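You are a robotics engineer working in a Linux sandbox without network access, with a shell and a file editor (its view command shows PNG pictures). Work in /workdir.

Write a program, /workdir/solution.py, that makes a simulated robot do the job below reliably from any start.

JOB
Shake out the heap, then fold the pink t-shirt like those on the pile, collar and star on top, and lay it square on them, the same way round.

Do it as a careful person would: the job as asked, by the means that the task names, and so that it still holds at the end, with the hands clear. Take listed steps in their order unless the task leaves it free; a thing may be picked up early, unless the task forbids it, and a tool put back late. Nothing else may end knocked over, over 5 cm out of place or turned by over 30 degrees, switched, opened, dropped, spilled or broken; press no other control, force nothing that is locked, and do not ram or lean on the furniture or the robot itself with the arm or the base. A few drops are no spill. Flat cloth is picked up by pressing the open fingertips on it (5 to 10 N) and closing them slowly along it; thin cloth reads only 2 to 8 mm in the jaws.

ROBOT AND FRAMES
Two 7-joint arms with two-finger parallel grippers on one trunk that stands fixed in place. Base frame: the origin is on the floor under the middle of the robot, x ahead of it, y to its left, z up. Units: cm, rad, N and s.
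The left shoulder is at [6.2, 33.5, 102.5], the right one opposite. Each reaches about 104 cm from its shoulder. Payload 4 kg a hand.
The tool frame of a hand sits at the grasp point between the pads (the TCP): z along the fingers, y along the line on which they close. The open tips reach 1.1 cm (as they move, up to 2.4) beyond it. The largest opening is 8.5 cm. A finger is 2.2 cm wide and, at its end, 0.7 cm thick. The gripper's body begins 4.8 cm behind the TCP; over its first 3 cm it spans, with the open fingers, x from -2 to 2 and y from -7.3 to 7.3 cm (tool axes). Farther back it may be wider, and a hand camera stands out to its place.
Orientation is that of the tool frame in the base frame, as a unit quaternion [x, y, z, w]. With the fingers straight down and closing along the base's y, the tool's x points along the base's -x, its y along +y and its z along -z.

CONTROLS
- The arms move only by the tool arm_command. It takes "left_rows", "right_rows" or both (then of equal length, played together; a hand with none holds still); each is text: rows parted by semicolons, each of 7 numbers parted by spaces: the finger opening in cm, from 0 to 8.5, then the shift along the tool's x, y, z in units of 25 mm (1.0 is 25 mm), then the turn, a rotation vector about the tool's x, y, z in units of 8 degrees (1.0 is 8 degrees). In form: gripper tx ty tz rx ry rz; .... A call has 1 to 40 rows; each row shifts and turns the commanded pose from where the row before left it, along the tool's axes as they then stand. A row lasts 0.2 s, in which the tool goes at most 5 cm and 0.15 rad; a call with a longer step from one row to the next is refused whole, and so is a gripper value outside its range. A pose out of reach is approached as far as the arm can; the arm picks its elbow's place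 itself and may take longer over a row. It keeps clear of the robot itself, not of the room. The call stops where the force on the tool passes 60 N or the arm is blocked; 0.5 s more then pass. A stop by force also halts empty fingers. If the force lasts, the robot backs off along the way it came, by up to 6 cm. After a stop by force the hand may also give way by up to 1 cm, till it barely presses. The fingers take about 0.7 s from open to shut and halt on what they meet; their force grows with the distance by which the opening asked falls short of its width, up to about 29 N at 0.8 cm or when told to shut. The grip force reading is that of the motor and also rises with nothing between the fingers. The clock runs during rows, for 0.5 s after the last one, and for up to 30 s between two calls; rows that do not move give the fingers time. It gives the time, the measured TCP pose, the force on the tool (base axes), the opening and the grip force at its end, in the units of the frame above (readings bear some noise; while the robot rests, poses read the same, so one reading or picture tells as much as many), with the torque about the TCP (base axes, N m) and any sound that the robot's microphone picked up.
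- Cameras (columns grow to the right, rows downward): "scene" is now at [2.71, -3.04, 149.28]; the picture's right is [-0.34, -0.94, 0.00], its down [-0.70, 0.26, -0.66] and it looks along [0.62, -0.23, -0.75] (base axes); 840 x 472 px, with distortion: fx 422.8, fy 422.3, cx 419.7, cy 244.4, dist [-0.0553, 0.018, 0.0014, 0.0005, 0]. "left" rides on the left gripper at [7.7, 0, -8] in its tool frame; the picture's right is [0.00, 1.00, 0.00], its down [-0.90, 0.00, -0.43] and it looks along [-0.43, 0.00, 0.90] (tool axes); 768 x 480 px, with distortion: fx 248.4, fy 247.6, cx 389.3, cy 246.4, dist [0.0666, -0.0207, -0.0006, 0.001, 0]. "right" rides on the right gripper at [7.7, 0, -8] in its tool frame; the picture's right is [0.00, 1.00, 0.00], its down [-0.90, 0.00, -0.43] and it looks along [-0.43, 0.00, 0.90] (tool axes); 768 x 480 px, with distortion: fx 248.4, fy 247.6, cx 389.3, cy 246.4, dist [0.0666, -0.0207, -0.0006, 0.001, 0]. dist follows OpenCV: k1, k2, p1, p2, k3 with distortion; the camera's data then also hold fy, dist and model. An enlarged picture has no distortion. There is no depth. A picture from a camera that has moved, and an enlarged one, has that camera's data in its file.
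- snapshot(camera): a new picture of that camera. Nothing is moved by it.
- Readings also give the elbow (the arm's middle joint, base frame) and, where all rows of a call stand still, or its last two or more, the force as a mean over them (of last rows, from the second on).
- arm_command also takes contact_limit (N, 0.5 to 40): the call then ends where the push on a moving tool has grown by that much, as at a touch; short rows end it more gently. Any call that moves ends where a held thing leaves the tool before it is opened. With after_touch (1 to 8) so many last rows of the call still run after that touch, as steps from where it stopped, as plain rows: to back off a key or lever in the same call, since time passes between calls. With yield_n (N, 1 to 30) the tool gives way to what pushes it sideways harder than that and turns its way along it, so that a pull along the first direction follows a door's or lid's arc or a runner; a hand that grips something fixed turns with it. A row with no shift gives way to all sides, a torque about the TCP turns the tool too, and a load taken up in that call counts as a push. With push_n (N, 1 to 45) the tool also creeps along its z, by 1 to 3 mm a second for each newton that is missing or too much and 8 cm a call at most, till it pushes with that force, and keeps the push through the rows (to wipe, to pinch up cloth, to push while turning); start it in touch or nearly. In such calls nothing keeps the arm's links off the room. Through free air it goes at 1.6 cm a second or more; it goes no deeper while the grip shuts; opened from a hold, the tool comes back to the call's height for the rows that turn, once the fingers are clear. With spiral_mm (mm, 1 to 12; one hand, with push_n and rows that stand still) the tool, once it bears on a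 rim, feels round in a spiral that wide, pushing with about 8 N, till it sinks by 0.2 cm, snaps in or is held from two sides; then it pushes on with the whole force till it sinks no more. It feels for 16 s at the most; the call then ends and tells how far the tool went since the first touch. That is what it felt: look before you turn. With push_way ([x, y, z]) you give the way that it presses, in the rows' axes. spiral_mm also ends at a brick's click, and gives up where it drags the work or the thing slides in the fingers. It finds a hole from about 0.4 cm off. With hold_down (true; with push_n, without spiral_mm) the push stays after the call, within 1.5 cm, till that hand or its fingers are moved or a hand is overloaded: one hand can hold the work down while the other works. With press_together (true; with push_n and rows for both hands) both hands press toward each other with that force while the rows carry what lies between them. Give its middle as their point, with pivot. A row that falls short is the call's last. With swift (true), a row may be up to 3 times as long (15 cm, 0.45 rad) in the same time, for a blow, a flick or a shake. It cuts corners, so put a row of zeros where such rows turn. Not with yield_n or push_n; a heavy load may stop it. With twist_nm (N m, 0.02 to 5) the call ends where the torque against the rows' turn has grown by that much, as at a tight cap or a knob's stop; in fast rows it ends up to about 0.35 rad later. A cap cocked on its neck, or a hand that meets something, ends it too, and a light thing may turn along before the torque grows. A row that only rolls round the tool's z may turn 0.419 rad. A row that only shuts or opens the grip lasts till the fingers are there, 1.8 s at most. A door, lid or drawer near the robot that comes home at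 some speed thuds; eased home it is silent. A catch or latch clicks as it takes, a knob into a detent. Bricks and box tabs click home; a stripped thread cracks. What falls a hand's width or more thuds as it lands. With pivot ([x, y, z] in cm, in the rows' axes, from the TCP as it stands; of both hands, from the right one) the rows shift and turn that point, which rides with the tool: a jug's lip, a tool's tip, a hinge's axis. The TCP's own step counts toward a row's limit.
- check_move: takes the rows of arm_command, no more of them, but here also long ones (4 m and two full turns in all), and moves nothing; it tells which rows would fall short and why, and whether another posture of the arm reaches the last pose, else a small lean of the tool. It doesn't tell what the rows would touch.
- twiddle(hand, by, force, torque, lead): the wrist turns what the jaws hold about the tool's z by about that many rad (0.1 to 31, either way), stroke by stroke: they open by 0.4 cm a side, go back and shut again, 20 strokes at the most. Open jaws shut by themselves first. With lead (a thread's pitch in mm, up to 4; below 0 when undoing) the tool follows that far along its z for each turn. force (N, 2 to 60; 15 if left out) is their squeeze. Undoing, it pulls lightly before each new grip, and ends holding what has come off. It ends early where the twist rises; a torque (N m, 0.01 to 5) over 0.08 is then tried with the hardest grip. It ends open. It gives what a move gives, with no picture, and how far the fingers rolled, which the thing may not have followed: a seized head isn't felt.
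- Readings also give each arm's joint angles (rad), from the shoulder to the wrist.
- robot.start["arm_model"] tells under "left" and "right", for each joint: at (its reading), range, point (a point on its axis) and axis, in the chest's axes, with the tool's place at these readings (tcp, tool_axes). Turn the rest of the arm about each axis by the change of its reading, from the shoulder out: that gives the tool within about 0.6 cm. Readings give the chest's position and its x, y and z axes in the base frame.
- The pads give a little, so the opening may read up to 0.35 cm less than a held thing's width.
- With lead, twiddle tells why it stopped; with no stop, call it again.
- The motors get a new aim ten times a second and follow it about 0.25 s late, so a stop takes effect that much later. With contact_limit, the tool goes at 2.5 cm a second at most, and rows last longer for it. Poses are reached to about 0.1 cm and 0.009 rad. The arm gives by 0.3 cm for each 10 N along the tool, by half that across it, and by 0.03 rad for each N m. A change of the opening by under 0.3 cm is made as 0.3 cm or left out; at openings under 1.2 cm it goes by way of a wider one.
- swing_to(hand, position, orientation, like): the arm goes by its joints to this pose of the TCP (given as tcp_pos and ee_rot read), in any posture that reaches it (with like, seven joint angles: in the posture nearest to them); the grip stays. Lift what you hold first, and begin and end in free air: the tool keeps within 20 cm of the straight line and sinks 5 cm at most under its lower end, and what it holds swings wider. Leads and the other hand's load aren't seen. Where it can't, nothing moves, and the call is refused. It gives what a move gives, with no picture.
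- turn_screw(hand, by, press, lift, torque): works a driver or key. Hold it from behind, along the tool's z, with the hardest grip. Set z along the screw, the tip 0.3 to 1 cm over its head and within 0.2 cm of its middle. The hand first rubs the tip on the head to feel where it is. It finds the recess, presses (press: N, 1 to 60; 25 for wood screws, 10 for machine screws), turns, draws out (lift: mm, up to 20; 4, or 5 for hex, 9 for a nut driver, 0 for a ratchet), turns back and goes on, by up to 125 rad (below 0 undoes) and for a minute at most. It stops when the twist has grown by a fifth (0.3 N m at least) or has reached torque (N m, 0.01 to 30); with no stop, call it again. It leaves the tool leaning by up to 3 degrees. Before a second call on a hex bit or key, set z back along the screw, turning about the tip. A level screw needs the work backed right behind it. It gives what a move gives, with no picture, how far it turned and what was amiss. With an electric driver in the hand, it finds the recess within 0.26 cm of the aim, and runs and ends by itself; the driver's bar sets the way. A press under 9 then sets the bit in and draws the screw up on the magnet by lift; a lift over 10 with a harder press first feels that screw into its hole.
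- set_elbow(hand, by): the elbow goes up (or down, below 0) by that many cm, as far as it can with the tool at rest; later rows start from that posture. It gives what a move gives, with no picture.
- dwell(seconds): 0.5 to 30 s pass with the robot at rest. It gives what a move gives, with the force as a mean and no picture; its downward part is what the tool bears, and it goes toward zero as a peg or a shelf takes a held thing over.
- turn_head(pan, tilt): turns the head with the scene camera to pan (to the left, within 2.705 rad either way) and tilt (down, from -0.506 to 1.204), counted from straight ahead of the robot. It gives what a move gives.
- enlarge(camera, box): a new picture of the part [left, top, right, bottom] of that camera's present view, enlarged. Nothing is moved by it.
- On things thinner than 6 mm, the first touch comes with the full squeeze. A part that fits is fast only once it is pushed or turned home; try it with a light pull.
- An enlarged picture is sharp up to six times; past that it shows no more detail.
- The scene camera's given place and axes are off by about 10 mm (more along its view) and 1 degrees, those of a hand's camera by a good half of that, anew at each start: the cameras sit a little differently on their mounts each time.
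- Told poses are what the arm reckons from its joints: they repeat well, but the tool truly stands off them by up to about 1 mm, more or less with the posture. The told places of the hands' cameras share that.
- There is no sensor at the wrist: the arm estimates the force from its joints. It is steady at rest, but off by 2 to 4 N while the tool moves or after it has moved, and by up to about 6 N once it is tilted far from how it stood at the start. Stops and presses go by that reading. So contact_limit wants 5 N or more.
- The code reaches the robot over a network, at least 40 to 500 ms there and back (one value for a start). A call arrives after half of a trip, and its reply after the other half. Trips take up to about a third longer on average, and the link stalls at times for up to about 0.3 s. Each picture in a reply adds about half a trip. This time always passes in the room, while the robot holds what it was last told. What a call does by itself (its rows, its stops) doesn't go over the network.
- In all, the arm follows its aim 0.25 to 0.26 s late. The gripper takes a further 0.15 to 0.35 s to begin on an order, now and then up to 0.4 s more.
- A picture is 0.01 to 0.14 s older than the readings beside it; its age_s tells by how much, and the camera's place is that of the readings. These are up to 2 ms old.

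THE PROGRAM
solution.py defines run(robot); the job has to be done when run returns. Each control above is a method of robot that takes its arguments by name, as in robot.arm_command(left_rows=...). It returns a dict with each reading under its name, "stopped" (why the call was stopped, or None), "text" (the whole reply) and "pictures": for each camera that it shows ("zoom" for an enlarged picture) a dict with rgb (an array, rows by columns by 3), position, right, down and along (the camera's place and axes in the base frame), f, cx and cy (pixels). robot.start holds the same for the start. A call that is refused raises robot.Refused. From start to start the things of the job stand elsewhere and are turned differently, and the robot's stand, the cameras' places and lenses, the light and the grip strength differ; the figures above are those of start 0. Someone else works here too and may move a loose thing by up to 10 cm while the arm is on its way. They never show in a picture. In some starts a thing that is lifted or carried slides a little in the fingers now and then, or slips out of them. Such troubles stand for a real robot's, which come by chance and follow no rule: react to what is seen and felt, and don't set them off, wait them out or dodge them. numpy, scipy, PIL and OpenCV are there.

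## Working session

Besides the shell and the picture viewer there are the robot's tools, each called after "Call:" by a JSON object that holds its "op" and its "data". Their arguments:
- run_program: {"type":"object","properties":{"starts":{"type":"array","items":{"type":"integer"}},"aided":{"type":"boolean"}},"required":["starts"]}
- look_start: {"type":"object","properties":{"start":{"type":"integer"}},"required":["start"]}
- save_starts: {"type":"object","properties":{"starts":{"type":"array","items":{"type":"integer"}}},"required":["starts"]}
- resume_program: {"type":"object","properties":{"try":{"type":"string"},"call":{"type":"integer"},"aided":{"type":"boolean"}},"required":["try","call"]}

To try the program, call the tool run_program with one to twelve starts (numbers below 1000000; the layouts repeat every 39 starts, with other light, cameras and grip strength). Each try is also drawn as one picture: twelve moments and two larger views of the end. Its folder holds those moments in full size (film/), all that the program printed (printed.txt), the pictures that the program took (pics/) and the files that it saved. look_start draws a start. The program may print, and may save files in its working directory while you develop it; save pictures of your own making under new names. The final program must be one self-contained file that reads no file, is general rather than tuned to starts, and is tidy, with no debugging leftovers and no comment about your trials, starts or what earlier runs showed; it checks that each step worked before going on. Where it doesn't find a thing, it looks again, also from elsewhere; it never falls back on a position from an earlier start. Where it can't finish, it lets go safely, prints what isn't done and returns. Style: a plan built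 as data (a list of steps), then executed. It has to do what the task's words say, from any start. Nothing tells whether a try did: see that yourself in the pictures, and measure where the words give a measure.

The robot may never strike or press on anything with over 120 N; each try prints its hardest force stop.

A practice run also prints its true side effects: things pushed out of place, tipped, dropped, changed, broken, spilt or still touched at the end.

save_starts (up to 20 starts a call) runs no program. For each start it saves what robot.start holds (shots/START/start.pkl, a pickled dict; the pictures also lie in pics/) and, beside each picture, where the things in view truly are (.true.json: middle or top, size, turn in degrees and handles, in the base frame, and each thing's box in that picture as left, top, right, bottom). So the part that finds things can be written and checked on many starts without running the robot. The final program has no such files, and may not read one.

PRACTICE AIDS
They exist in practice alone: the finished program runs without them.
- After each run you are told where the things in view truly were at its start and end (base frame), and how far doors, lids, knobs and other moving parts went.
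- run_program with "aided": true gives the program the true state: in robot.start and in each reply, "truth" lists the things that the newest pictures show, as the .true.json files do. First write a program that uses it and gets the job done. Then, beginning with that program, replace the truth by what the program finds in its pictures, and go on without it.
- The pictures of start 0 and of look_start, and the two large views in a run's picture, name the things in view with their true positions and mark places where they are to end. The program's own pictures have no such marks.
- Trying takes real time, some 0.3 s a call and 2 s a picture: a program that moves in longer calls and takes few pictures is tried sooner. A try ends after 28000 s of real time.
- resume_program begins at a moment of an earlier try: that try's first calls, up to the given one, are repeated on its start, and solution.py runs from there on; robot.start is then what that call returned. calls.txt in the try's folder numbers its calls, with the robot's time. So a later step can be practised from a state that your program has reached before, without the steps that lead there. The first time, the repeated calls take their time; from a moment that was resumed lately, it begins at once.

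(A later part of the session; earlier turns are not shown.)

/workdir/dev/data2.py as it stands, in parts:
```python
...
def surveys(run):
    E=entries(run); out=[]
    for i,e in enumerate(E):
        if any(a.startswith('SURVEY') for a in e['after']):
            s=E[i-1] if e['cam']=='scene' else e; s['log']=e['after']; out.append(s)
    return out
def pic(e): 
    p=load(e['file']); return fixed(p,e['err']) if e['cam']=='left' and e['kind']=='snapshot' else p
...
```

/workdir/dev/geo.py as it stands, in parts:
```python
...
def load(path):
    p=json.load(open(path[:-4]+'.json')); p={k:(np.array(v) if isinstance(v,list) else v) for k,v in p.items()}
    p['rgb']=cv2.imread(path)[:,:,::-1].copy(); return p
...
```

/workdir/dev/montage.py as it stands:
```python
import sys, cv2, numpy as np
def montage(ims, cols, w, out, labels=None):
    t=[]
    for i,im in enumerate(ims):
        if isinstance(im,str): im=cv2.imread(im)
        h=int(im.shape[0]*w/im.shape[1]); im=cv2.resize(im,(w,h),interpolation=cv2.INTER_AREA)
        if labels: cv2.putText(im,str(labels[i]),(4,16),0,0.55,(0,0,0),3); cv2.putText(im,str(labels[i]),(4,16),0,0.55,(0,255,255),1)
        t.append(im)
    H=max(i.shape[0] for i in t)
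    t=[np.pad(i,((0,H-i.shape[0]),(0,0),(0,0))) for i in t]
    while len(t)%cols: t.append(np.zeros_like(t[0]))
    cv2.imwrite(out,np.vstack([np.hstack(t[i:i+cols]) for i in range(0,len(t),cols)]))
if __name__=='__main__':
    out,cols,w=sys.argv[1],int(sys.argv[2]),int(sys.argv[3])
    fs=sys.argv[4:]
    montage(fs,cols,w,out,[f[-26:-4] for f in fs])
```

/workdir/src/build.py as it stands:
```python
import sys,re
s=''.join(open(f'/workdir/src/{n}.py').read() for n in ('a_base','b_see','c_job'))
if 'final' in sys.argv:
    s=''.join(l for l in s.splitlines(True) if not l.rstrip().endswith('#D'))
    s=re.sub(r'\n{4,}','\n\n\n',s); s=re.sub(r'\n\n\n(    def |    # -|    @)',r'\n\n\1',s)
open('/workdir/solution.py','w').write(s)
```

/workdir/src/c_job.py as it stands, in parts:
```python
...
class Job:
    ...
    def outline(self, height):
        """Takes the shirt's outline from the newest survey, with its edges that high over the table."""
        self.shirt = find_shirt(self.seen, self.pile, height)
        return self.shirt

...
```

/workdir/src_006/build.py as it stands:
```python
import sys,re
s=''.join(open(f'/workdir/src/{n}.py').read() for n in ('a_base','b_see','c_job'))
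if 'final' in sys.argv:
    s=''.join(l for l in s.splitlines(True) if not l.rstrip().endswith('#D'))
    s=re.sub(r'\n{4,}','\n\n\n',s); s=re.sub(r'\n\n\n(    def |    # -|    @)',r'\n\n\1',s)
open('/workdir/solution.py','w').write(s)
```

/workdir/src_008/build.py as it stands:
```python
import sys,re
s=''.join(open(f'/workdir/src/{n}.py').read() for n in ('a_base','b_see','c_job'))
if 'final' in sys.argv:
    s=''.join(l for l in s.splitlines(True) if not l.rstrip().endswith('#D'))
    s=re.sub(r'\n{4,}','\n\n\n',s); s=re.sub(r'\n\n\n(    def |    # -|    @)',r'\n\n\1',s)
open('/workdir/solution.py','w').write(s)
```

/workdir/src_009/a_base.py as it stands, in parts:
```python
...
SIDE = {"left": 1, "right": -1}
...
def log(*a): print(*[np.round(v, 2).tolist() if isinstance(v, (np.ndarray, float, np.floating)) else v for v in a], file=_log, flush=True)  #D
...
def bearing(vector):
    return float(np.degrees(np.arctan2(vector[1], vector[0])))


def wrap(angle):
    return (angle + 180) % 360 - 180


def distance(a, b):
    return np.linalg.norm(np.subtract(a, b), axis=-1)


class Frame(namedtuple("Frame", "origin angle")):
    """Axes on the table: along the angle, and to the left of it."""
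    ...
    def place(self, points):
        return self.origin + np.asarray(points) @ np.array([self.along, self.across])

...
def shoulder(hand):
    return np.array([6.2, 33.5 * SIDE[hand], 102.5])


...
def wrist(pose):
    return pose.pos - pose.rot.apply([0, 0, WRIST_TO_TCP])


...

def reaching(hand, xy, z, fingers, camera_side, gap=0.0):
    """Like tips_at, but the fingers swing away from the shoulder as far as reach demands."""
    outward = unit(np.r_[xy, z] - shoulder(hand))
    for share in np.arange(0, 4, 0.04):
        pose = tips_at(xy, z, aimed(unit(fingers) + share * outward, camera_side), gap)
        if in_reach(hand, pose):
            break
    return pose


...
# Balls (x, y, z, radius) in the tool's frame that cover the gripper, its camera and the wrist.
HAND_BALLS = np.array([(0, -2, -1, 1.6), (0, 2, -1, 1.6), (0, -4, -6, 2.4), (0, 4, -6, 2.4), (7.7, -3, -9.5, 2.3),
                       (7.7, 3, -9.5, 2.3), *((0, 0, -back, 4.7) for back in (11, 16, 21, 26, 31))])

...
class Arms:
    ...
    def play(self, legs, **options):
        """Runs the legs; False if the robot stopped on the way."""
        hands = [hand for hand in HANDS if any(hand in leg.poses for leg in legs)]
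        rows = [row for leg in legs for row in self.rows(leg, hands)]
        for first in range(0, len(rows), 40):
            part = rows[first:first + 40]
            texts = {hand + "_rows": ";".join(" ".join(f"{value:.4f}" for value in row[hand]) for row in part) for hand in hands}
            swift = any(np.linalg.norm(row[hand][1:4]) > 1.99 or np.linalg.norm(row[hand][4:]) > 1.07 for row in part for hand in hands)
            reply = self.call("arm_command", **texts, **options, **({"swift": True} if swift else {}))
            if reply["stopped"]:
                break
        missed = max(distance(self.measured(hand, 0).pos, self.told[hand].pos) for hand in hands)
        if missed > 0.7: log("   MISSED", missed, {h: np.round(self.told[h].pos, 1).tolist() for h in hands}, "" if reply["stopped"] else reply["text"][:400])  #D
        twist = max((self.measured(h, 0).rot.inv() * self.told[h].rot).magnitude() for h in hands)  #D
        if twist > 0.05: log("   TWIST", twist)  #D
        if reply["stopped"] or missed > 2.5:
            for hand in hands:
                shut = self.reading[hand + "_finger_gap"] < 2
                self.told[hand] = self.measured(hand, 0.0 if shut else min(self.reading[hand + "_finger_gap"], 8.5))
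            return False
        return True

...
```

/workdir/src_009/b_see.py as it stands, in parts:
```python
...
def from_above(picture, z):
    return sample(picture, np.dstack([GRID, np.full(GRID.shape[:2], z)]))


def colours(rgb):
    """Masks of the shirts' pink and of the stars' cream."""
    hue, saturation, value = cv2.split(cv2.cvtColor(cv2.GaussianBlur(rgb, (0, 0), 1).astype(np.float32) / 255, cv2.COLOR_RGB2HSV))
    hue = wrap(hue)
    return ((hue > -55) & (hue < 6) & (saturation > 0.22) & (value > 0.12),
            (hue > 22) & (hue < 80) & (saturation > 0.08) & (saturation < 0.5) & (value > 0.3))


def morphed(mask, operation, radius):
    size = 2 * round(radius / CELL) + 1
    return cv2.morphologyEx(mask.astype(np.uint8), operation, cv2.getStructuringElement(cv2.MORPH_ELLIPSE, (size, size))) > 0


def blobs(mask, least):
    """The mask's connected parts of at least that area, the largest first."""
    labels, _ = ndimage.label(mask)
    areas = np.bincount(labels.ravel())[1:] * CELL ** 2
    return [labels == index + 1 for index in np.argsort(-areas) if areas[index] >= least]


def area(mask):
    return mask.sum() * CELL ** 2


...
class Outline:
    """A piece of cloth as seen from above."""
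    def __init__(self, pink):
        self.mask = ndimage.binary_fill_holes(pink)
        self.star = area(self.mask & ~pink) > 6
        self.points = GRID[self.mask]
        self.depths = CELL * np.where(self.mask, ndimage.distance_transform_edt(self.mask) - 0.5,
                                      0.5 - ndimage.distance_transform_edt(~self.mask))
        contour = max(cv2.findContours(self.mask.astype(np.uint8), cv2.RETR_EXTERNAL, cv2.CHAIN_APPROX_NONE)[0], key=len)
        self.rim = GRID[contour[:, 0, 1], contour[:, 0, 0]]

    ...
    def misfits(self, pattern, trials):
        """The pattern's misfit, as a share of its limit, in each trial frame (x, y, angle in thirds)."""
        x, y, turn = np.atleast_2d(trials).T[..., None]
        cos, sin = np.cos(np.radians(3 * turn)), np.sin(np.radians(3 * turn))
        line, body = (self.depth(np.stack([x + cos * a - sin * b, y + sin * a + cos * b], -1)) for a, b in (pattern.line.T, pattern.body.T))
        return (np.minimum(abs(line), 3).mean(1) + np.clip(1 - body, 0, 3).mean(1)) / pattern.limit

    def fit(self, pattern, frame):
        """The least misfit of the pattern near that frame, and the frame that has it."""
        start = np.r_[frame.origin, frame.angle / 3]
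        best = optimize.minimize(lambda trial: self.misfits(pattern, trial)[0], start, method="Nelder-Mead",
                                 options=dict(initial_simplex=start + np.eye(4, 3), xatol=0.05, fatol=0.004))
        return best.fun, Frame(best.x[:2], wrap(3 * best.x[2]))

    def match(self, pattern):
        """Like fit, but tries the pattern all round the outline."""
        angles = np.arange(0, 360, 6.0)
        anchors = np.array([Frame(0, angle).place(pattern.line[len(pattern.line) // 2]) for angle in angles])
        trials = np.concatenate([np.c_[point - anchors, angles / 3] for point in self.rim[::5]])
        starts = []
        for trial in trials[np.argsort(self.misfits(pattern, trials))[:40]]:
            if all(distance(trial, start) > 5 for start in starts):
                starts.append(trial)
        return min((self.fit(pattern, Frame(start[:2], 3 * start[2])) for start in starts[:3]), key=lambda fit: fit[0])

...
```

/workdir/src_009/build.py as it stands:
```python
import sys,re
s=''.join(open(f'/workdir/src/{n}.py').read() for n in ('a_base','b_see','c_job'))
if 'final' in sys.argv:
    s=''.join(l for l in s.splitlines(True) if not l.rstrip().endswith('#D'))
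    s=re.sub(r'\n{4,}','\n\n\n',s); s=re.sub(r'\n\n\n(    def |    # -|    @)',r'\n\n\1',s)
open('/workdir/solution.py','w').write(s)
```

```bash
cd /workdir/runs; grep -B1 -A7 "MISSED" 009_start28/log.txt | sed -n 1,22p | cut -c1-330; echo; grep -B1 -A3 "MISSED" 009_start25/log.txt 009_start30/log.txt | cut -c1-300 | head -24; sed -n 1,200p 009_start28/calls.txt | sed -n 63,66p | cut -c1-200; cat ../dev/kin.py | head -40
```

```text
#38 t=85.6 n=17 real=49 stopped in row 10 (right hand): the force on the tool changed by as mu l:[62.93, 12.23, 117.6] g0.32 F[0.1, -2.3, -0.9] q[1.278, -0.012] r:[63.1, -31.32, 117.59] g0.37 F[0.8, 4.4, -0.2] q[1.323, 0.531]
   MISSED 8.2 {'left': [63.0, 12.8, 117.6], 'right': [63.0, -39.5, 117.6]} 
SPAN 41.95
#39 t=88.2 n=6 real=29  l:[63.02, 12.89, 117.88] g0.32 F[-0.9, -2.7, -0.9] q[1.281, -0.016] r:[62.99, -29.81, 117.72] g0.37 F[2.2, 2.7, -2.0] q[1.283, 0.393]
  T 40 scene [[62.2, 13.9, 116.3], [67.3, 11.5, 112.6], [68.1, -16.0, 107.6], [60.3, -10.6, 92.5]] [64.1, -28.6, 111.9] 0.26 117.6 {'corners': [[65.5, -28.9, 115.2], [69.6, 13.6, 108.9], [61.5, 13.5, 115.7], [61.4, -29.9, 114.9]]}
  P 40 snapshot scene
HANG 27.75 False
#41 t=95.0 n=24 real=67  l:[57.7, -3.58, 116.38] g8.51 F[-0.4, -0.2, -1.4] q[1.326, -0.361] r:[49.58, -45.34, 111.58] g8.49 F[-0.6, 1.0, -0.4] q[1.239, 0.93]
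  T 42 left [[54.9, 7.5, 78.6], [62.6, 3.8, 77.4], [62.8, -23.3, 78.1], [73.7, -20.5, 77.5]] [54.6, -36.2, 77.3] 0.43 80.7 {'corners': [[66.6, -27.3, 77.5], [68.8, 4.4, 77.6], [55.4, 8.1, 77.7], [51.4, -36.5, 77.3]]}
--
#48 t=108.3 n=12 real=40 stopped in row 9 (right hand): the force on the tool changed by as muc l:[62.99, 11.15, 125.63] g0.37 F[0.1, -1.4, 0.5] q[1.581, -0.058] r:[63.01, -24.69, 125.51] g0.39 F[0.4, 2.3, -0.6] q[1.527, 0.262]
   MISSED 4.21 {'left': [63.0, 12.8, 125.6], 'right': [63.0, -28.9, 125.6]} 
SPAN 34.34
#49 t=112.1 n=6 real=33  l:[63.08, 12.84, 125.58] g0.37 F[-0.4, -0.5, -0.9] q[1.578, -0.028] r:[62.97, -22.09, 125.63] g0.39 F[-1.0, -0.9, 0.0] q[1.567, 0.201]
  T 50 scene [[62.9, 13.4, 121.7], [65.4, 8.7, 123.8], [63.2, 4.9, 90.2], [64.5, -21.8, 123.6]] [59.6, -18.2, 100.6] 0.17 127.1 {'corners': [[65.2, -21.7, 123.5], [67.4, 11.2, 124.3], [62.9, 13.4, 121.7], [57.7, -20.6, 105.3]]}
  P 50 snapshot scene
HANG 36.25 True
#51 t=119.4 n=26 real=67  l:[57.64, -3.76, 116.48] g8.49 F[-0.5, 1.2, -0.4] q[1.332, -0.379] r:[49.52, -45.12, 111.5] g8.51 F[0.4, -0.2, -1.5] q[1.251, 0.944]
  T 52 left [[55.0, 12.1, 78.0], [48.9, 9.3, 76.5], [84.0, 4.3, 77.7], [54.7, -21.8, 78.0]] [72.4, -18.4, 77.2] 0.6 81.0 {'corners': [[76.1, -16.4, 78.1], [83.9, 5.5, 77.7], [49.4, 13.3, 77.1], [51.2, -22.1, 78.3]]}
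--
#58 t=132.7 n=6 real=34 stopped in row 6 (right hand): the force on the tool changed by as muc l:[63.06, 12.08, 122.65] g0.39 F[0.4, -3.3, -1.3] q[1.459, -0.07] r:[63.02, -21.07, 122.6] g0.32 F[-1.1, 4.6, -0.9] q[1.536, 0.379]
   MISSED 0.75 {'left': [63.0, 12.7, 122.6], 'right': [63.0, -21.8, 122.6]} 

009_start25/log.txt-#27 t=53.6 n=15 real=49  l:[49.62, 35.15, 111.31] g8.51 F[0.0, -1.1, -0.3] q[1.155, 0.625] r:[60.29, 0.85, 80.07] g0.61 F[-1.0, -0.7, 4.4] q[1.484, 0.408]
009_start25/log.txt:   MISSED 0.73 {'left': [49.7, 35.1, 111.3], 'right': [60.0, 0.5, 79.5]} time_s: 53.6
009_start25/log.txt-left_tcp_pos: [49.62, 35.15, 111.31]
009_start25/log.txt-left_ee_rot: [0.97, -0.17, 0.17, 0.031]
009_start25/log.txt-left_contact_force: [0.0, -1.1, -0.3]
--
009_start25/log.txt-#48 t=102.0 n=11 real=33 stopped in row 7 (left hand): the force on the tool changed by as much l:[62.98, 9.97, 125.4] g0.32 F[0.9, -4.4, -1.7] q[1.574, -0.08] r:[62.98, -23.44, 125.67] g0.36 F[-1.5, 3.1, -1.0] q[1.562, 0.34]
009_start25/log.txt:   MISSED 5.24 {'left': [63.0, 12.8, 125.6], 'right': [63.0, -28.7, 125.6]} 
009_start25/log.txt-SPAN 31.84
009_start25/log.txt-#49 t=104.7 n=6 real=26  l:[63.12, 10.89, 125.71] g0.32 F[0.8, -4.0, -1.0] q[1.606, -0.059] r:[62.95, -21.7, 125.59] g0.36 F[-1.4, 2.3, -1.1] q[1.597, 0.291]
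009_start25/log.txt-  T 50 scene [[61.3, -26.8, 94.2], [63.9, -21.7, 123.3], [64.6, 10.6, 123.5], [64.9, -0.8, 81.5]] [59.5, 10.7, 100.9] 0.13 124.8 {'corners': [[60.7, -26.6, 95.2], [63.1, -26.5, 96.5], [65.3, 10.4, 124.3], [57.8, 13.0, 105.6]]}
--
009_start25/log.txt-#54 t=116.5 n=15 real=7  l:[52.32, -21.1, 89.66] g4.01 F[-1.7, 0.0, -1.4] q[1.436, -2.072] r:[75.85, -25.67, 89.53] g3.95 F[-0.7, -0.4, -0.6] q[1.527, 1.478]
009_start25/log.txt:   MISSED 10.2 {'left': [52.2, -21.7, 79.5], 'right': [75.9, -25.3, 79.5]} time_s: 116.5
009_start25/log.txt-left_tcp_pos: [52.32, -21.1, 89.66]
009_start25/log.txt-left_ee_rot: [0.741, 0.666, -0.059, 0.056]
009_start25/log.txt-left_contact_force: [-1.7, 0.0, -1.4]
--
009_start25/log.txt-#63 t=131.5 n=5 real=16 stopped in row 3 (right hand): the force on the tool changed by as muc l:[62.6, 6.63, 125.69] g0.36 F[0.2, -4.9, -2.8] q[1.587, -0.389] r:[62.79, -17.46, 125.51] g0.36 F[-1.9, 3.2, -0.6] q[1.463, 0.188]
009_start25/log.txt:   MISSED 3.27 {'left': [63.0, 9.9, 125.6], 'right': [63.0, -20.7, 125.6]} 
009_start25/log.txt-SPAN 22.48
009_start25/log.txt-#64 t=133.7 n=6 real=21  l:[63.0, 6.2, 125.61] g0.36 F[-0.2, -2.4, -2.0] q[1.566, -0.396] r:[62.94, -17.11, 125.68] g0.36 F[-0.9, 1.9, 0.2] q[1.463, 0.175]
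009_start25/log.txt-  T 65 scene [[62.2, -17.7, 120.0], [63.9, 7.0, 121.9], [70.1, 8.1, 93.8], [64.4, -21.0, 91.6]] [67.3, -5.2, 86.7] 0.15 125.7 {'corners': [[63.0, -21.3, 93.2], [70.9, -19.7, 90.6], [69.9, 11.7, 94.2], [61.5, 6.6, 123.6]]}
--
63 144.8 s snapshot
64 149.3 s arm_command
65 150.7 s dwell
66 151.0 s snapshot
import numpy as np, pickle
from scipy.spatial.transform import Rotation as Rot
S=pickle.load(open('/workdir/shots/0/start.pkl','rb'))
CH=np.array(S['chest position'])
def rod(a,t):
    K=np.array([[0,-a[2],a[1]],[a[2],0,-a[0]],[-a[1],a[0],0]]); return np.eye(3)+np.sin(t)*K+(1-np.cos(t))*K@K
def fk(h,q):
    m=S['arm_model'][h]; R=np.eye(3); t=np.zeros(3); P=[];A=[]
    for i in range(7):
        p=np.array(m['point'][i]); a=np.array(m['axis'][i]); a=a/np.linalg.norm(a)
        P.append(R@p+t+CH); A.append(R@a)
        Ri=rod(a,q[i]-m['at'][i]); t=t+R@(p-Ri@p); R=R@Ri
    return R@np.array(m['tcp'])+t+CH, R@np.array(m['tool_axes']).T, np.array(P),np.array(A)
def jac(h,q):
    p,R,P,A=fk(h,q); return p,R,P,np.vstack([np.cross(A,p-P).T/100,A.T])
def ik(h,q,pos,rot,it=60,lim=True):
    q=np.array(q,float); rg=np.array(S['arm_model'][h]['range'])
    for _ in range(it):
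        p,R,P,J=jac(h,q)
        e=np.r_[(np.asarray(pos)-p)/100,Rot.from_matrix(rot.as_matrix()@R.T).as_rotvec()]
        if np.linalg.norm(e)<1e-4: break
        d=J.T@np.linalg.solve(J@J.T+(1e-4+.3*(e@e))*np.eye(6),e); d*=min(1,0.3/np.abs(d).max())
        q=q+d
        if lim: q=np.clip(q,rg[:,0]+.03,rg[:,1]-.03)
    return q,np.linalg.norm(e[:3])*100+np.linalg.norm(e[3:])*30
def track(h,q,wps,lim=True,show=True):
    for pos,rot in wps:
        p,R,_,_=fk(h,q); r=Rot.from_matrix(R); dv=(r.inv()*rot).as_rotvec(); worst=0
        for k in np.linspace(0,1,16)[1:]:
            q,e=ik(h,q,p+(np.asarray(pos)-p)*k,r*Rot.from_rotvec(dv*k),10,lim); worst=max(worst,e)
        if show: print(h,np.round(pos),'q',q.round(2),'elbow',fk(h,q)[2][3].round(),'wrist',fk(h,q)[2][5].round(),'err %.1f worst %.1f'%(e,worst))
    return q
def frame(z,x):
    z=np.array(z,float); z/=np.linalg.norm(z); x=np.array(x,float); x-=z*(x@z); x/=np.linalg.norm(x)
    return Rot.from_matrix(np.stack([x,np.cross(z,x),z],1))
Q0={h:np.array(S['arm_model'][h]['at']) for h in('left','right')}
```

```bash
cd /workdir/dev; cat > t10.py <<'E'
import sys,pickle,numpy as np
sys.path.insert(0,'/workdir'); import solution as S
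S.log=lambda *a:None
def match(o,pattern,angles):
    anchors=np.array([S.Frame(0,a).place(pattern.line[len(pattern.line)//2]) for a in angles])
    trials=np.concatenate([np.c_[p-anchors,angles/3] for p in o.rim[::5]]); starts=[]
    for t in trials[np.argsort(o.misfits(pattern,trials))[:40]]:
        if all(S.distance(t,s)>5 for s in starts): starts.append(t)
    return min((o.fit(pattern,S.Frame(s[:2],3*s[2])) for s in starts[:2]),key=lambda f:f[0])
for d in pickle.load(open('masks009.pkl','rb')):
    o=S.Outline(d['mask']); A=S.area(o.mask)
    if A<750: continue
    hem=d['C'][:2,:2].mean(0); ta=S.bearing(hem-d['N'][:2]); s=f"{d['tag']:7s} A{A:5.0f} st{int(o.star)} true{ta:5.0f} |"
    for pats in ((S.HEM,),S.TOPS):
        m,f=min((match(o,p,ta+np.arange(-30,31,6.)) for p in pats),key=lambda f:f[0]); m2,f2=min((match(o,p,ta+np.arange(48,315,6.)) for p in pats),key=lambda f:f[0])
        s+=f" {m:4.2f} {S.wrap(f.angle-ta):4.0f}  other {m2:4.2f} {S.wrap(f2.angle-ta):5.0f} |"
    print(s,' '.join(a.split()[0] for a in d['log'] if a.split()[0] in('HEM','TOP','PAIR','SINGLE')))
E
time python t10.py
```

```text
22:42   A 1019 st0 true -119 | 1.60   38  other 2.35   -63 | 0.65  -20  other 1.77   -39 | TOP
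22:52   A 1037 st1 true   81 | 1.10   15  other 1.39  -173 | 1.93   19  other 1.87    65 | HEM
22:62   A 1121 st0 true    9 | 1.94   -3  other 1.74    78 | 0.55    2  other 2.44   -73 | TOP
22:72   A 1358 st0 true   -1 | 0.50   -2  other 1.55    88 | 0.68   -1  other 2.22   150 | 
24:42   A  895 st1 true -111 | 2.58   38  other 2.03   -69 | 0.49  -29  other 1.61   -44 | TOP
24:52   A 1133 st0 true   -2 | 0.26    1  other 1.37  -179 | 2.07   14  other 2.09    59 | HEM
24:62   A 1354 st0 true    2 | 0.48   -1  other 1.75   -89 | 0.87    1  other 2.40  -150 | 
24:106  A 1077 st0 true   80 | 3.08    7  other 1.46    98 | 1.49   24  other 2.54   -88 | PAIR
24:116  A 1304 st1 true   98 | 1.08   -7  other 1.61    85 | 0.67    6  other 2.25   165 | HEM
24:126  A 1066 st0 true    5 | 1.65    5  other 1.72   -86 | 0.35   -6  other 2.34    61 | HEM HEM
24:136  A 1112 st0 true    4 | 1.31    2  other 1.69   -84 | 0.45   -4  other 2.28  -134 | 
25:52   A 1301 st0 true -101 | 0.30    2  other 1.81   -86 | 1.34    0  other 2.25  -144 | HEM HEM
25:57   A 1298 st0 true -101 | 0.26    2  other 1.79   -86 | 1.34    1  other 2.24  -145 | HEM HEM
25:67   A  942 st1 true   98 | 1.15  -11  other 0.90    78 | 1.89  -31  other 1.90   -31 | HEM
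25:77   A 1042 st0 true   88 | 2.95   -9  other 1.65   -88 | 0.60   -5  other 2.41   120 | HEM
25:87   A 1074 st0 true   90 | 3.06  -10  other 1.68   -87 | 0.46   -4  other 2.56   103 | TOP
25:97   A 1213 st0 true    1 | 0.27   -1  other 1.28   169 | 1.83  -27  other 2.26  -152 | HEM
25:107  A 1337 st0 true   -2 | 0.47   -0  other 1.65    89 | 0.86   -1  other 2.23  -150 | 
26:52   A  937 st0 true -134 | 1.74  -54  other 1.73   -53 | 0.77   11  other 2.10    91 | TOP
26:62   A 1013 st1 true   83 | 1.22   10  other 1.44    95 | 2.27  -14  other 1.83    51 | PAIR
26:72   A 1322 st0 true   98 | 1.07    2  other 1.77    85 | 1.21    1  other 2.45  -169 | HEM
26:82   A 1077 st1 true   91 | 0.85   10  other 1.31    84 | 1.74  -21  other 1.64  -131 | HEM
26:92   A 1078 st0 true   15 | 1.33   -5  other 1.77   -88 | 0.74   -1  other 2.36  -142 | HEM HEM HEM TOP
26:102  A 1404 st0 true    0 | 0.48   -1  other 1.82   -88 | 0.67    1  other 2.20   146 | 
27:52   A 1076 st0 true  -97 | 1.45   -1  other 1.24  -177 | 1.84   16  other 2.30    65 | PAIR
27:62   A 1224 st1 true  -87 | 1.27   -6  other 1.48   -95 | 0.74   -2  other 2.67   -66 | TOP
27:72   A 1116 st1 true   76 | 0.37    6  other 1.43   -89 | 1.83   25  other 1.66    66 | HEM
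27:82   A 1224 st0 true   10 | 0.40   -4  other 1.62   -89 | 0.87    1  other 2.44   145 | HEM
27:92   A 1204 st0 true    3 | 0.42   -5  other 1.71   -88 | 0.79   -3  other 2.37   144 | HEM
27:102  A 1253 st0 true    3 | 0.42   -4  other 1.91   -85 | 0.78   -4  other 2.41   146 | TOP
27:112  A 1136 st0 true   89 | 0.50    1  other 1.69   -86 | 1.34    3  other 2.03    65 | 
28:52   A  873 st0 true  125 | 1.59   51  other 1.59    51 | 0.81   -1  other 2.25    97 | TOP
28:62   A 1050 st1 true   87 | 1.68   10  other 1.02  -176 | 2.04   20  other 1.43  -159 | HEM
28:71   A 1050 st1 true   87 | 1.66   11  other 1.03  -177 | 2.05   18  other 1.44  -159 | HEM
28:76   A 1051 st1 true   87 | 1.68   10  other 1.00  -177 | 2.04   18  other 1.46  -159 | HEM
28:81   A 1050 st1 true   87 | 1.69   10  other 1.03  -177 | 2.05   18  other 1.45  -159 | HEM
28:86   A 1052 st1 true   87 | 1.69   10  other 1.02  -177 | 2.06   18  other 1.44  -159 | HEM
28:95   A 1051 st1 true   87 | 1.69   10  other 1.04  -177 | 2.04   19  other 1.45  -159 | HEM
28:100  A 1052 st1 true   87 | 1.69   10  other 1.03  -177 | 2.11   18  other 1.47  -159 | HEM
28:110  A  988 st0 true  179 | 0.57   -6  other 0.73  -101 | 2.41   36  other 2.19  -118 | HEM
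28:120  A 1109 st1 true   96 | 0.31   -4  other 1.57   177 | 1.53    8  other 2.20   125 | HEM
28:130  A 1120 st0 true    2 | 0.68    6  other 1.48    86 | 0.36    5  other 2.31  -141 | 
29:42   A  815 st0 true  104 | 3.24  -35  other 1.64    75 | 0.41   32  other 1.35    51 | TOP
29:52   A  918 st0 true   70 | 0.51   -0  other 0.86    97 | 1.90   29  other 2.25    48 | HEM
29:62   A 1185 st0 true   14 | 0.51   -5  other 2.13    85 | 0.71    1  other 2.43   132 | HEM
29:72   A 1225 st0 true    6 | 0.32   -6  other 2.03   -80 | 0.76    4  other 2.22   134 | HEM
29:82   A 1271 st0 true   10 | 0.91  -13  other 2.07    84 | 0.72   -0  other 1.76   134 | TOP
29:92   A 1351 st0 true    1 | 0.31   -1  other 1.66   -88 | 0.72   -1  other 2.34   148 | 
30:42   A  932 st1 true -110 | 2.44   36  other 2.26   123 | 0.50  -29  other 1.73   -50 | TOP
30:52   A 1158 st0 true    2 | 0.38   -1  other 1.34   177 | 2.02   28  other 2.15    58 | HEM
30:62   A 1362 st0 true    1 | 0.43   -1  other 1.86    87 | 0.82   -0  other 2.40   149 | 
30:106  A 1291 st0 true  103 | 2.71   16  other 1.65    79 | 0.58    8  other 2.14  -110 | TOP PAIR
30:116  A 1172 st0 true  158 | 2.05   -7  other 1.26  -155 | 2.20   24  other 2.03   -44 | HEM
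30:126  A 1222 st0 true  158 | 2.36  -10  other 1.47  -153 | 1.71   -8  other 2.56   -67 | HEM
30:136  A 1128 st0 true  160 | 2.94  -18  other 1.57   135 | 1.96   -6  other 2.20   -35 | 
31:52   A 1132 st1 true   86 | 0.79    1  other 1.90   -83 | 2.19   21  other 2.11    63 | HEM
31:62   A 1157 st0 true    5 | 0.71    2  other 1.84    81 | 0.30    1  other 2.41  -148 | HEM
31:72   A 1211 st0 true    1 | 0.83   -2  other 2.12    84 | 0.43    4  other 2.48   135 | TOP
31:82   A 1164 st0 true   89 | 0.54   -3  other 1.39   -94 | 1.48   19  other 1.60    54 | HEM
31:92   A  899 st0 true  104 | 1.74   -6  other 1.30   -96 | 2.01   34  other 2.23  -136 | HEM
31:102  A 1051 st1 true  163 | 1.01   16  other 1.60   100 | 1.44  -17  other 1.83   -84 | HEM
31:112  A  982 st0 true   12 | 1.12  -13  other 1.46   -86 | 0.55   -0  other 1.98   135 | TOP
31:122  A 1182 st0 true   88 | 0.64   -0  other 1.65   -90 | 0.73    3  other 2.29   175 | 
32:42   A 1154 st0 true   -2 | 0.62    0  other 1.41  -174 | 1.58   16  other 2.15    60 | HEM
32:52   A 1213 st1 true   85 | 0.65    2  other 1.40    92 | 2.19   42  other 2.19    41 | HEM
32:62   A 1243 st0 true    2 | 0.36    2  other 1.92   162 | 0.67   -2  other 2.10  -147 | HEM
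32:72   A 1228 st0 true   -3 | 0.41    4  other 1.95   -81 | 0.71   -0  other 2.22  -145 | TOP
32:82   A 1371 st0 true    1 | 0.48   -1  other 1.64    86 | 0.53   -5  other 2.15  -148 | 
33:42   A 1309 st1 true   -6 | 0.67   -1  other 1.70   -92 | 0.74    6  other 2.06  -151 | HEM
33:47   A 1307 st1 true   -6 | 0.66   -1  other 1.70   -92 | 0.72    6  other 2.07  -151 | HEM
33:57   A 1166 st1 true   81 | 0.89    5  other 1.02  -172 | 1.90  -23  other 2.05  -142 | HEM
33:67   A 1291 st0 true    5 | 0.50    0  other 1.91   -85 | 0.70   -2  other 2.18  -149 | HEM
33:77   A 1282 st0 true   -1 | 0.42   -0  other 2.05   -84 | 0.66    2  other 2.26  -151 | TOP
33:87   A 1203 st0 true   88 | 0.67    0  other 1.70  -169 | 1.22    7  other 2.10  -148 | HEM
33:97   A 1076 st1 true   98 | 0.65   -2  other 1.42   -89 | 1.96   16  other 2.12   -57 | HEM
33:107  A 1298 st0 true    2 | 0.71    7  other 1.79   -82 | 0.89    1  other 1.92  -140 | HEM HEM HEM TOP
33:117  A 1191 st0 true   89 | 0.62    1  other 1.71   -89 | 1.54   15  other 2.15  -149 | HEM
33:127  A 1120 st1 true   97 | 0.58    3  other 1.33  -172 | 1.84   21  other 2.07    65 | 
34:52   A  917 st0 true   75 | 3.09   10  other 1.71   106 | 2.24   13  other 2.54    70 | PAIR
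34:62   A 1356 st1 true   99 | 0.90    5  other 1.93   -85 | 0.60    5  other 2.41  -145 | HEM
34:72   A 1221 st0 true   12 | 0.80   -4  other 1.66    80 | 0.50   -4  other 2.56  -150 | HEM
34:82   A 1259 st0 true    3 | 0.45   -3  other 1.62    84 | 0.41   -2  other 2.35  -153 | HEM
34:92   A 1261 st0 true    4 | 0.65   -2  other 1.62    87 | 0.36    1  other 2.25   149 | TOP
34:102  A 1125 st0 true   86 | 0.59   -5  other 1.33  -169 | 1.43   11  other 1.82    55 | HEM
34:112  A 1072 st1 true   94 | 0.84    3  other 1.63  -175 | 1.36  -23  other 2.18    62 | HEM
34:122  A 1069 st0 true    9 | 1.35    1  other 1.44   -89 | 1.06    6  other 2.32    61 | HEM HEM
34:132  A 1040 st0 true    5 | 1.73   -7  other 1.60   -89 | 1.03    1  other 2.36    58 | 
real	0m13.215s
user	0m12.992s
sys	0m0.435s
```

```bash
cd /workdir/runs; ls 009_start28 | head; grep -rhi "reach" 009_start28/*.txt 009_start25/*.txt 009_start30/*.txt 006_*/*.txt 005_*/*.txt 2>/dev/null | cut -c1-330 | sort | uniq -c | sort -rn | head -8; sed -n '/^#64 /,+16p' 009_start28/log.txt | cut -c1-250; cat ../dev/t7.py; cat ../dev/t8.py | head -30
```

```text
calls.txt
film
film.png
log.txt
pics
printed.txt
solution.py
      2 left hand out of reach, approached as far as the arm can: row 6 (row 6: the arm woul
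      1 left hand out of reach, approached as far as the arm can: row 7 (row 7: the arm would meet
      1 left hand out of reach, approached as far as the arm can: row 7 (row 7: the arm would m
      1 left hand out of reach, approached as far as the arm can: row 7 (row 7: the arm wou
      1 left hand out of reach, approached as far as the arm can: row 7 (row 7: the arm wo
      1 left hand out of reach, approached as far as the arm can: row 5 (row 5: the arm wo
#64 t=149.3 n=15 real=15  l:[54.05, -20.23, 81.41] g4.0 F[-0.1, 0.5, 0.3] q[1.248, -2.079] r:[88.71, -22.14, 80.99] g3.96 F[0.0, -2.3, -0.5] q[1.066, 0.986]
   MISSED 1.98 {'left': [54.0, -20.7, 79.5], 'right': [88.6, -21.6, 79.6]} time_s: 149.3
left_tcp_pos: [54.05, -20.23, 81.41]
left_ee_rot: [0.724, 0.685, -0.06, 0.056]
left_contact_force: [-0.1, 0.5, 0.3]
left_ft_torque: [0.02, -0.04, -0.13]
left_finger_gap: 4.0
left_gripper_force: 0.1
left_joint angles: [0.927, 1.143, 0.476, 0.737, -0.592, 1.248, -2.079]
left_elbow: [29.59, 2.59, 119.59]
left hand out of reach, approached as far as the arm can: row 7 (row 7: the arm wou
#65 t=150.7 n=0 real=12 
  T 66 left [[85.3, 9.9, 77.2], [59.5, 2.5, 77.1], [54.4, -16.4, 79.5], [92.0, -21.8, 77.8]] [71.4, -15.4, 77.6] 0.71 80.5 {'corners': [[52.4, -21.1, 78.5], [92.6, -21.2, 77.2], [85.4, 10.2, 78.2], [59.4, 6.6, 78.3]]}
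  P 66 snapshot left
  T 67 right [[85.3, 9.9, 77.2], [59.5, 2.5, 77.1], [54.4, -16.4, 79.5], [92.0, -21.8, 77.8]] [71.4, -15.4, 77.6] 0.71 80.5 {'corners': [[52.4, -21.1, 78.5], [92.6, -21.2, 77.2], [85.4, 10.2, 78.2], [59.4, 6.6, 78.3]]}
  P 67 snapshot right
#68 t=156.1 n=9 real=16  l:[63.03, 6.21, 127.65] g0.0 F[-0.8, 1.1, 0.5] q[1.642, -0.274] r:[63.13, -15.34, 126.77] g0.0 F[-0.7, -0.6, 0.6] q[1.571, 0.244]
from fake2 import *
import data2, random
E=data2.surveys('/workdir/runs/006_start14')+data2.surveys('/workdir/runs/006_start18'); Sv=[data2.pic(e) for e in E]
er=np.array([-0.4,0.2,0.05,0.1,0.04,-1.35]); ld=lambda n:S.remounted(data2.load(f'/workdir/runs/008_start14/pics/{n}_left.png'),er)
good=[ld(n) for n in ('094','102','122','139')]
class F(Fake):
    def snapshot(s,camera):
        r=s.out()
        if camera=='left': r['pictures']['left']=s.pics.pop(0) if s.pics else random.choice(Sv+good*3)
        return r
    def arm_command(s,**k):
        held=[h for h in S.HANDS if s.r[h+'_finger_gap']==.3]
        if held and random.random()<.1:
            for a in list(k):
                if 'rows' in a: n=k[a].count(';')+1
            n=random.randint(1,n); k={a:(';'.join(v.split(';')[:n]) if 'rows' in a else v) for a,v in k.items()}
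            r=Fake.arm_command(s,**k); h=random.choice(held)
            if s.r[h+'_finger_gap']==.3: s.r[h+'_finger_gap']=0.
            return dict(s.out(),stopped='slip')
        return Fake.arm_command(s,**k)
S.mount_error=lambda p:np.zeros(6); S.TIME_ALLOWED=500
S.log=lambda *a: print(*a) if a[0] in('TROUBLE','STEP','TROUBLE back to spreading from') else None
for i in range(int(sys.argv[1]),int(sys.argv[2])):
    random.seed(i); R=F(14); R.pics=[ld(n) for n in ('076','081','084','087','091')]+Sv[:1]; S.run(R); print('end',R.t)
import glob,sys,os,numpy as np
sys.path.insert(0,'/workdir'); import solution as S
from geo import load
import fake2
S.log=lambda *a:print('     ',*[np.round(v,2).tolist() if isinstance(v,(np.ndarray,float,np.floating)) else v for v in a])
er=np.array([-0.4,0.2,0.05,0.1,0.04,-1.35])
P={os.path.basename(f)[:3]:S.remounted(load(f),er) for f in sorted(glob.glob('/workdir/runs/008_start14/pics/*_left.png'))}
for k,p in P.items(): print(k,np.round(p['position']),end='; ')
print()
J=S.Job(fake2.Fake(14)); J.pile=S.find_pile(P['087'],S.pile_top(P['084'],P['087']))
first=True
for k,p in P.items():
    if abs(p['position'][2]-127)<4 and abs(p['position'][1]+5)<3 and int(k)>92:
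        J.seen=p; print(k)
        if first: print('flat',J.lies_flat()); first=False; continue
        print(' corners',J.turned_in([]),'\n right',J.turned_in(['right']),'\n both',J.turned_in(S.HANDS),'\n bundled',J.bundled())
```

```bash
cd /workdir; cat > /tmp/ed1.py <<'E'
import re
def sub(f,a,b,n=1):
    s=open(f).read(); assert s.count(a)>=1,(f,a); assert n==0 or s.count(a)==n,(f,a,s.count(a)); open(f,'w').write(s.replace(a,b))
A,B,C=('/workdir/src/'+n+'.py' for n in('a_base','b_see','c_job'))
E
cat > /tmp/e1.py <<'E'
exec(open('/tmp/ed1.py').read())
sub(A,'''HAND_BALLS = np.array([(0, -2, -1, 1.6), (0, 2, -1, 1.6), (0, -4, -6, 2.4), (0, 4, -6, 2.4), (7.7, -3, -9.5, 2.3),
                       (7.7, 3, -9.5, 2.3), *((0, 0, -back, 4.7) for back in (11, 16, 21, 26, 31))])''',
'''HAND_BALLS = np.array([(0, -2.3, 1.2, 1.3), (0, 2.3, 1.2, 1.3), (0, -2, -1, 1.6), (0, 2, -1, 1.6), (0, -4, -6, 2.4), (0, 4, -6, 2.4),
                       (7.7, -3, -9.5, 2.3), (7.7, 3, -9.5, 2.3), *((0, 0, -back, 4.7) for back in (11, 16, 21, 26, 31))])''')
sub(A,'''def reaching(hand''','''def across_chest(hand, pose):
    """Whether the arm would have to reach so far to the other side that it meets the trunk."""
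    return SIDE[hand] * bearing(wrist(pose) - shoulder(hand)) < -42


def reaching(hand''')
sub(A,'''            if reply["stopped"]:
                break
''','''            stopped = reply["stopped"] or "out of reach" in reply["text"]
            if stopped:
                break
''')
sub(A,'''"" if reply["stopped"] else reply["text"][:400])  #D''','''[l for l in reply["text"].splitlines() if "reach" in l])  #D''')
sub(A,'''        if missed > 0.7: log(''','''        if missed > 1.1 and "contact_limit" not in options or "out of reach" in reply["text"]: log(''')
sub(A,'''        if reply["stopped"] or missed > 2.5:''','''        if stopped or missed > 2.5:''')
sub(B,'''        self.mask = ndimage.binary_fill_holes(pink)
        self.star = area(self.mask & ~pink) > 6
''','''        closed = morphed(pink, cv2.MORPH_CLOSE, 0.5)
        self.mask = ndimage.binary_fill_holes(closed)
        self.star = bool(blobs(self.mask & ~closed, 4))
''')
sub(B,'''    def match(self, pattern):
        """Like fit, but tries the pattern all round the outline."""
        angles = np.arange(0, 360, 6.0)
''','''    def match(self, pattern, about=None):
        """Like fit, but tries the pattern all round the outline: turned every way, or about as given."""
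        angles = np.arange(0, 360, 6.0) if about is None else about + np.arange(-18, 19, 6.0)
''')
E
python /tmp/e1.py; python src/build.py; cd dev; python - <<'E'
import sys,pickle,numpy as np
sys.path.insert(0,'/workdir'); import solution as S
for d in pickle.load(open('masks009.pkl','rb')):
    o=S.Outline(d['mask']); old=S.area(S.ndimage.binary_fill_holes(d['mask'])&~d['mask'])>6
    if o.star!=old or d['tag'] in('31:92','29:52','26:62','32:42'): print(d['tag'],old,o.star,S.area(o.mask))
E
python - <<'E'
import sys; sys.path.insert(0,'/workdir/dev'); sys.path.insert(0,'/workdir')
import data2,solution as S,cv2,numpy as np
from montage import montage
ims=[]
for r,c in (('31',92),('32',42),('33',42),('28',62)):
    e=[e for e in data2.surveys('/workdir/runs/009_start'+r) if e['call']==c][0]
    im=S.from_above(data2.pic(e),77.5); p,cr=S.colours(im)
    ims+= [im[::-1,::-1,::-1][:, 160:400].copy(), np.dstack([p*255,cr*255,p*255]).astype(np.uint8)[::-1,::-1][:,160:400].copy()]
montage(ims,8,240,'/workdir/view/a.png',['']*8)
E
```

```text
26:62 True True 1012.75
28:62 True False 1049.8125
28:71 True False 1050.1875
28:76 True False 1051.5
28:81 True False 1050.4375
28:86 True False 1052.25
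28:95 True False 1051.5
28:100 True False 1052.25
29:52 False False 918.25
31:92 False False 900.75
32:42 False False 1154.625
```

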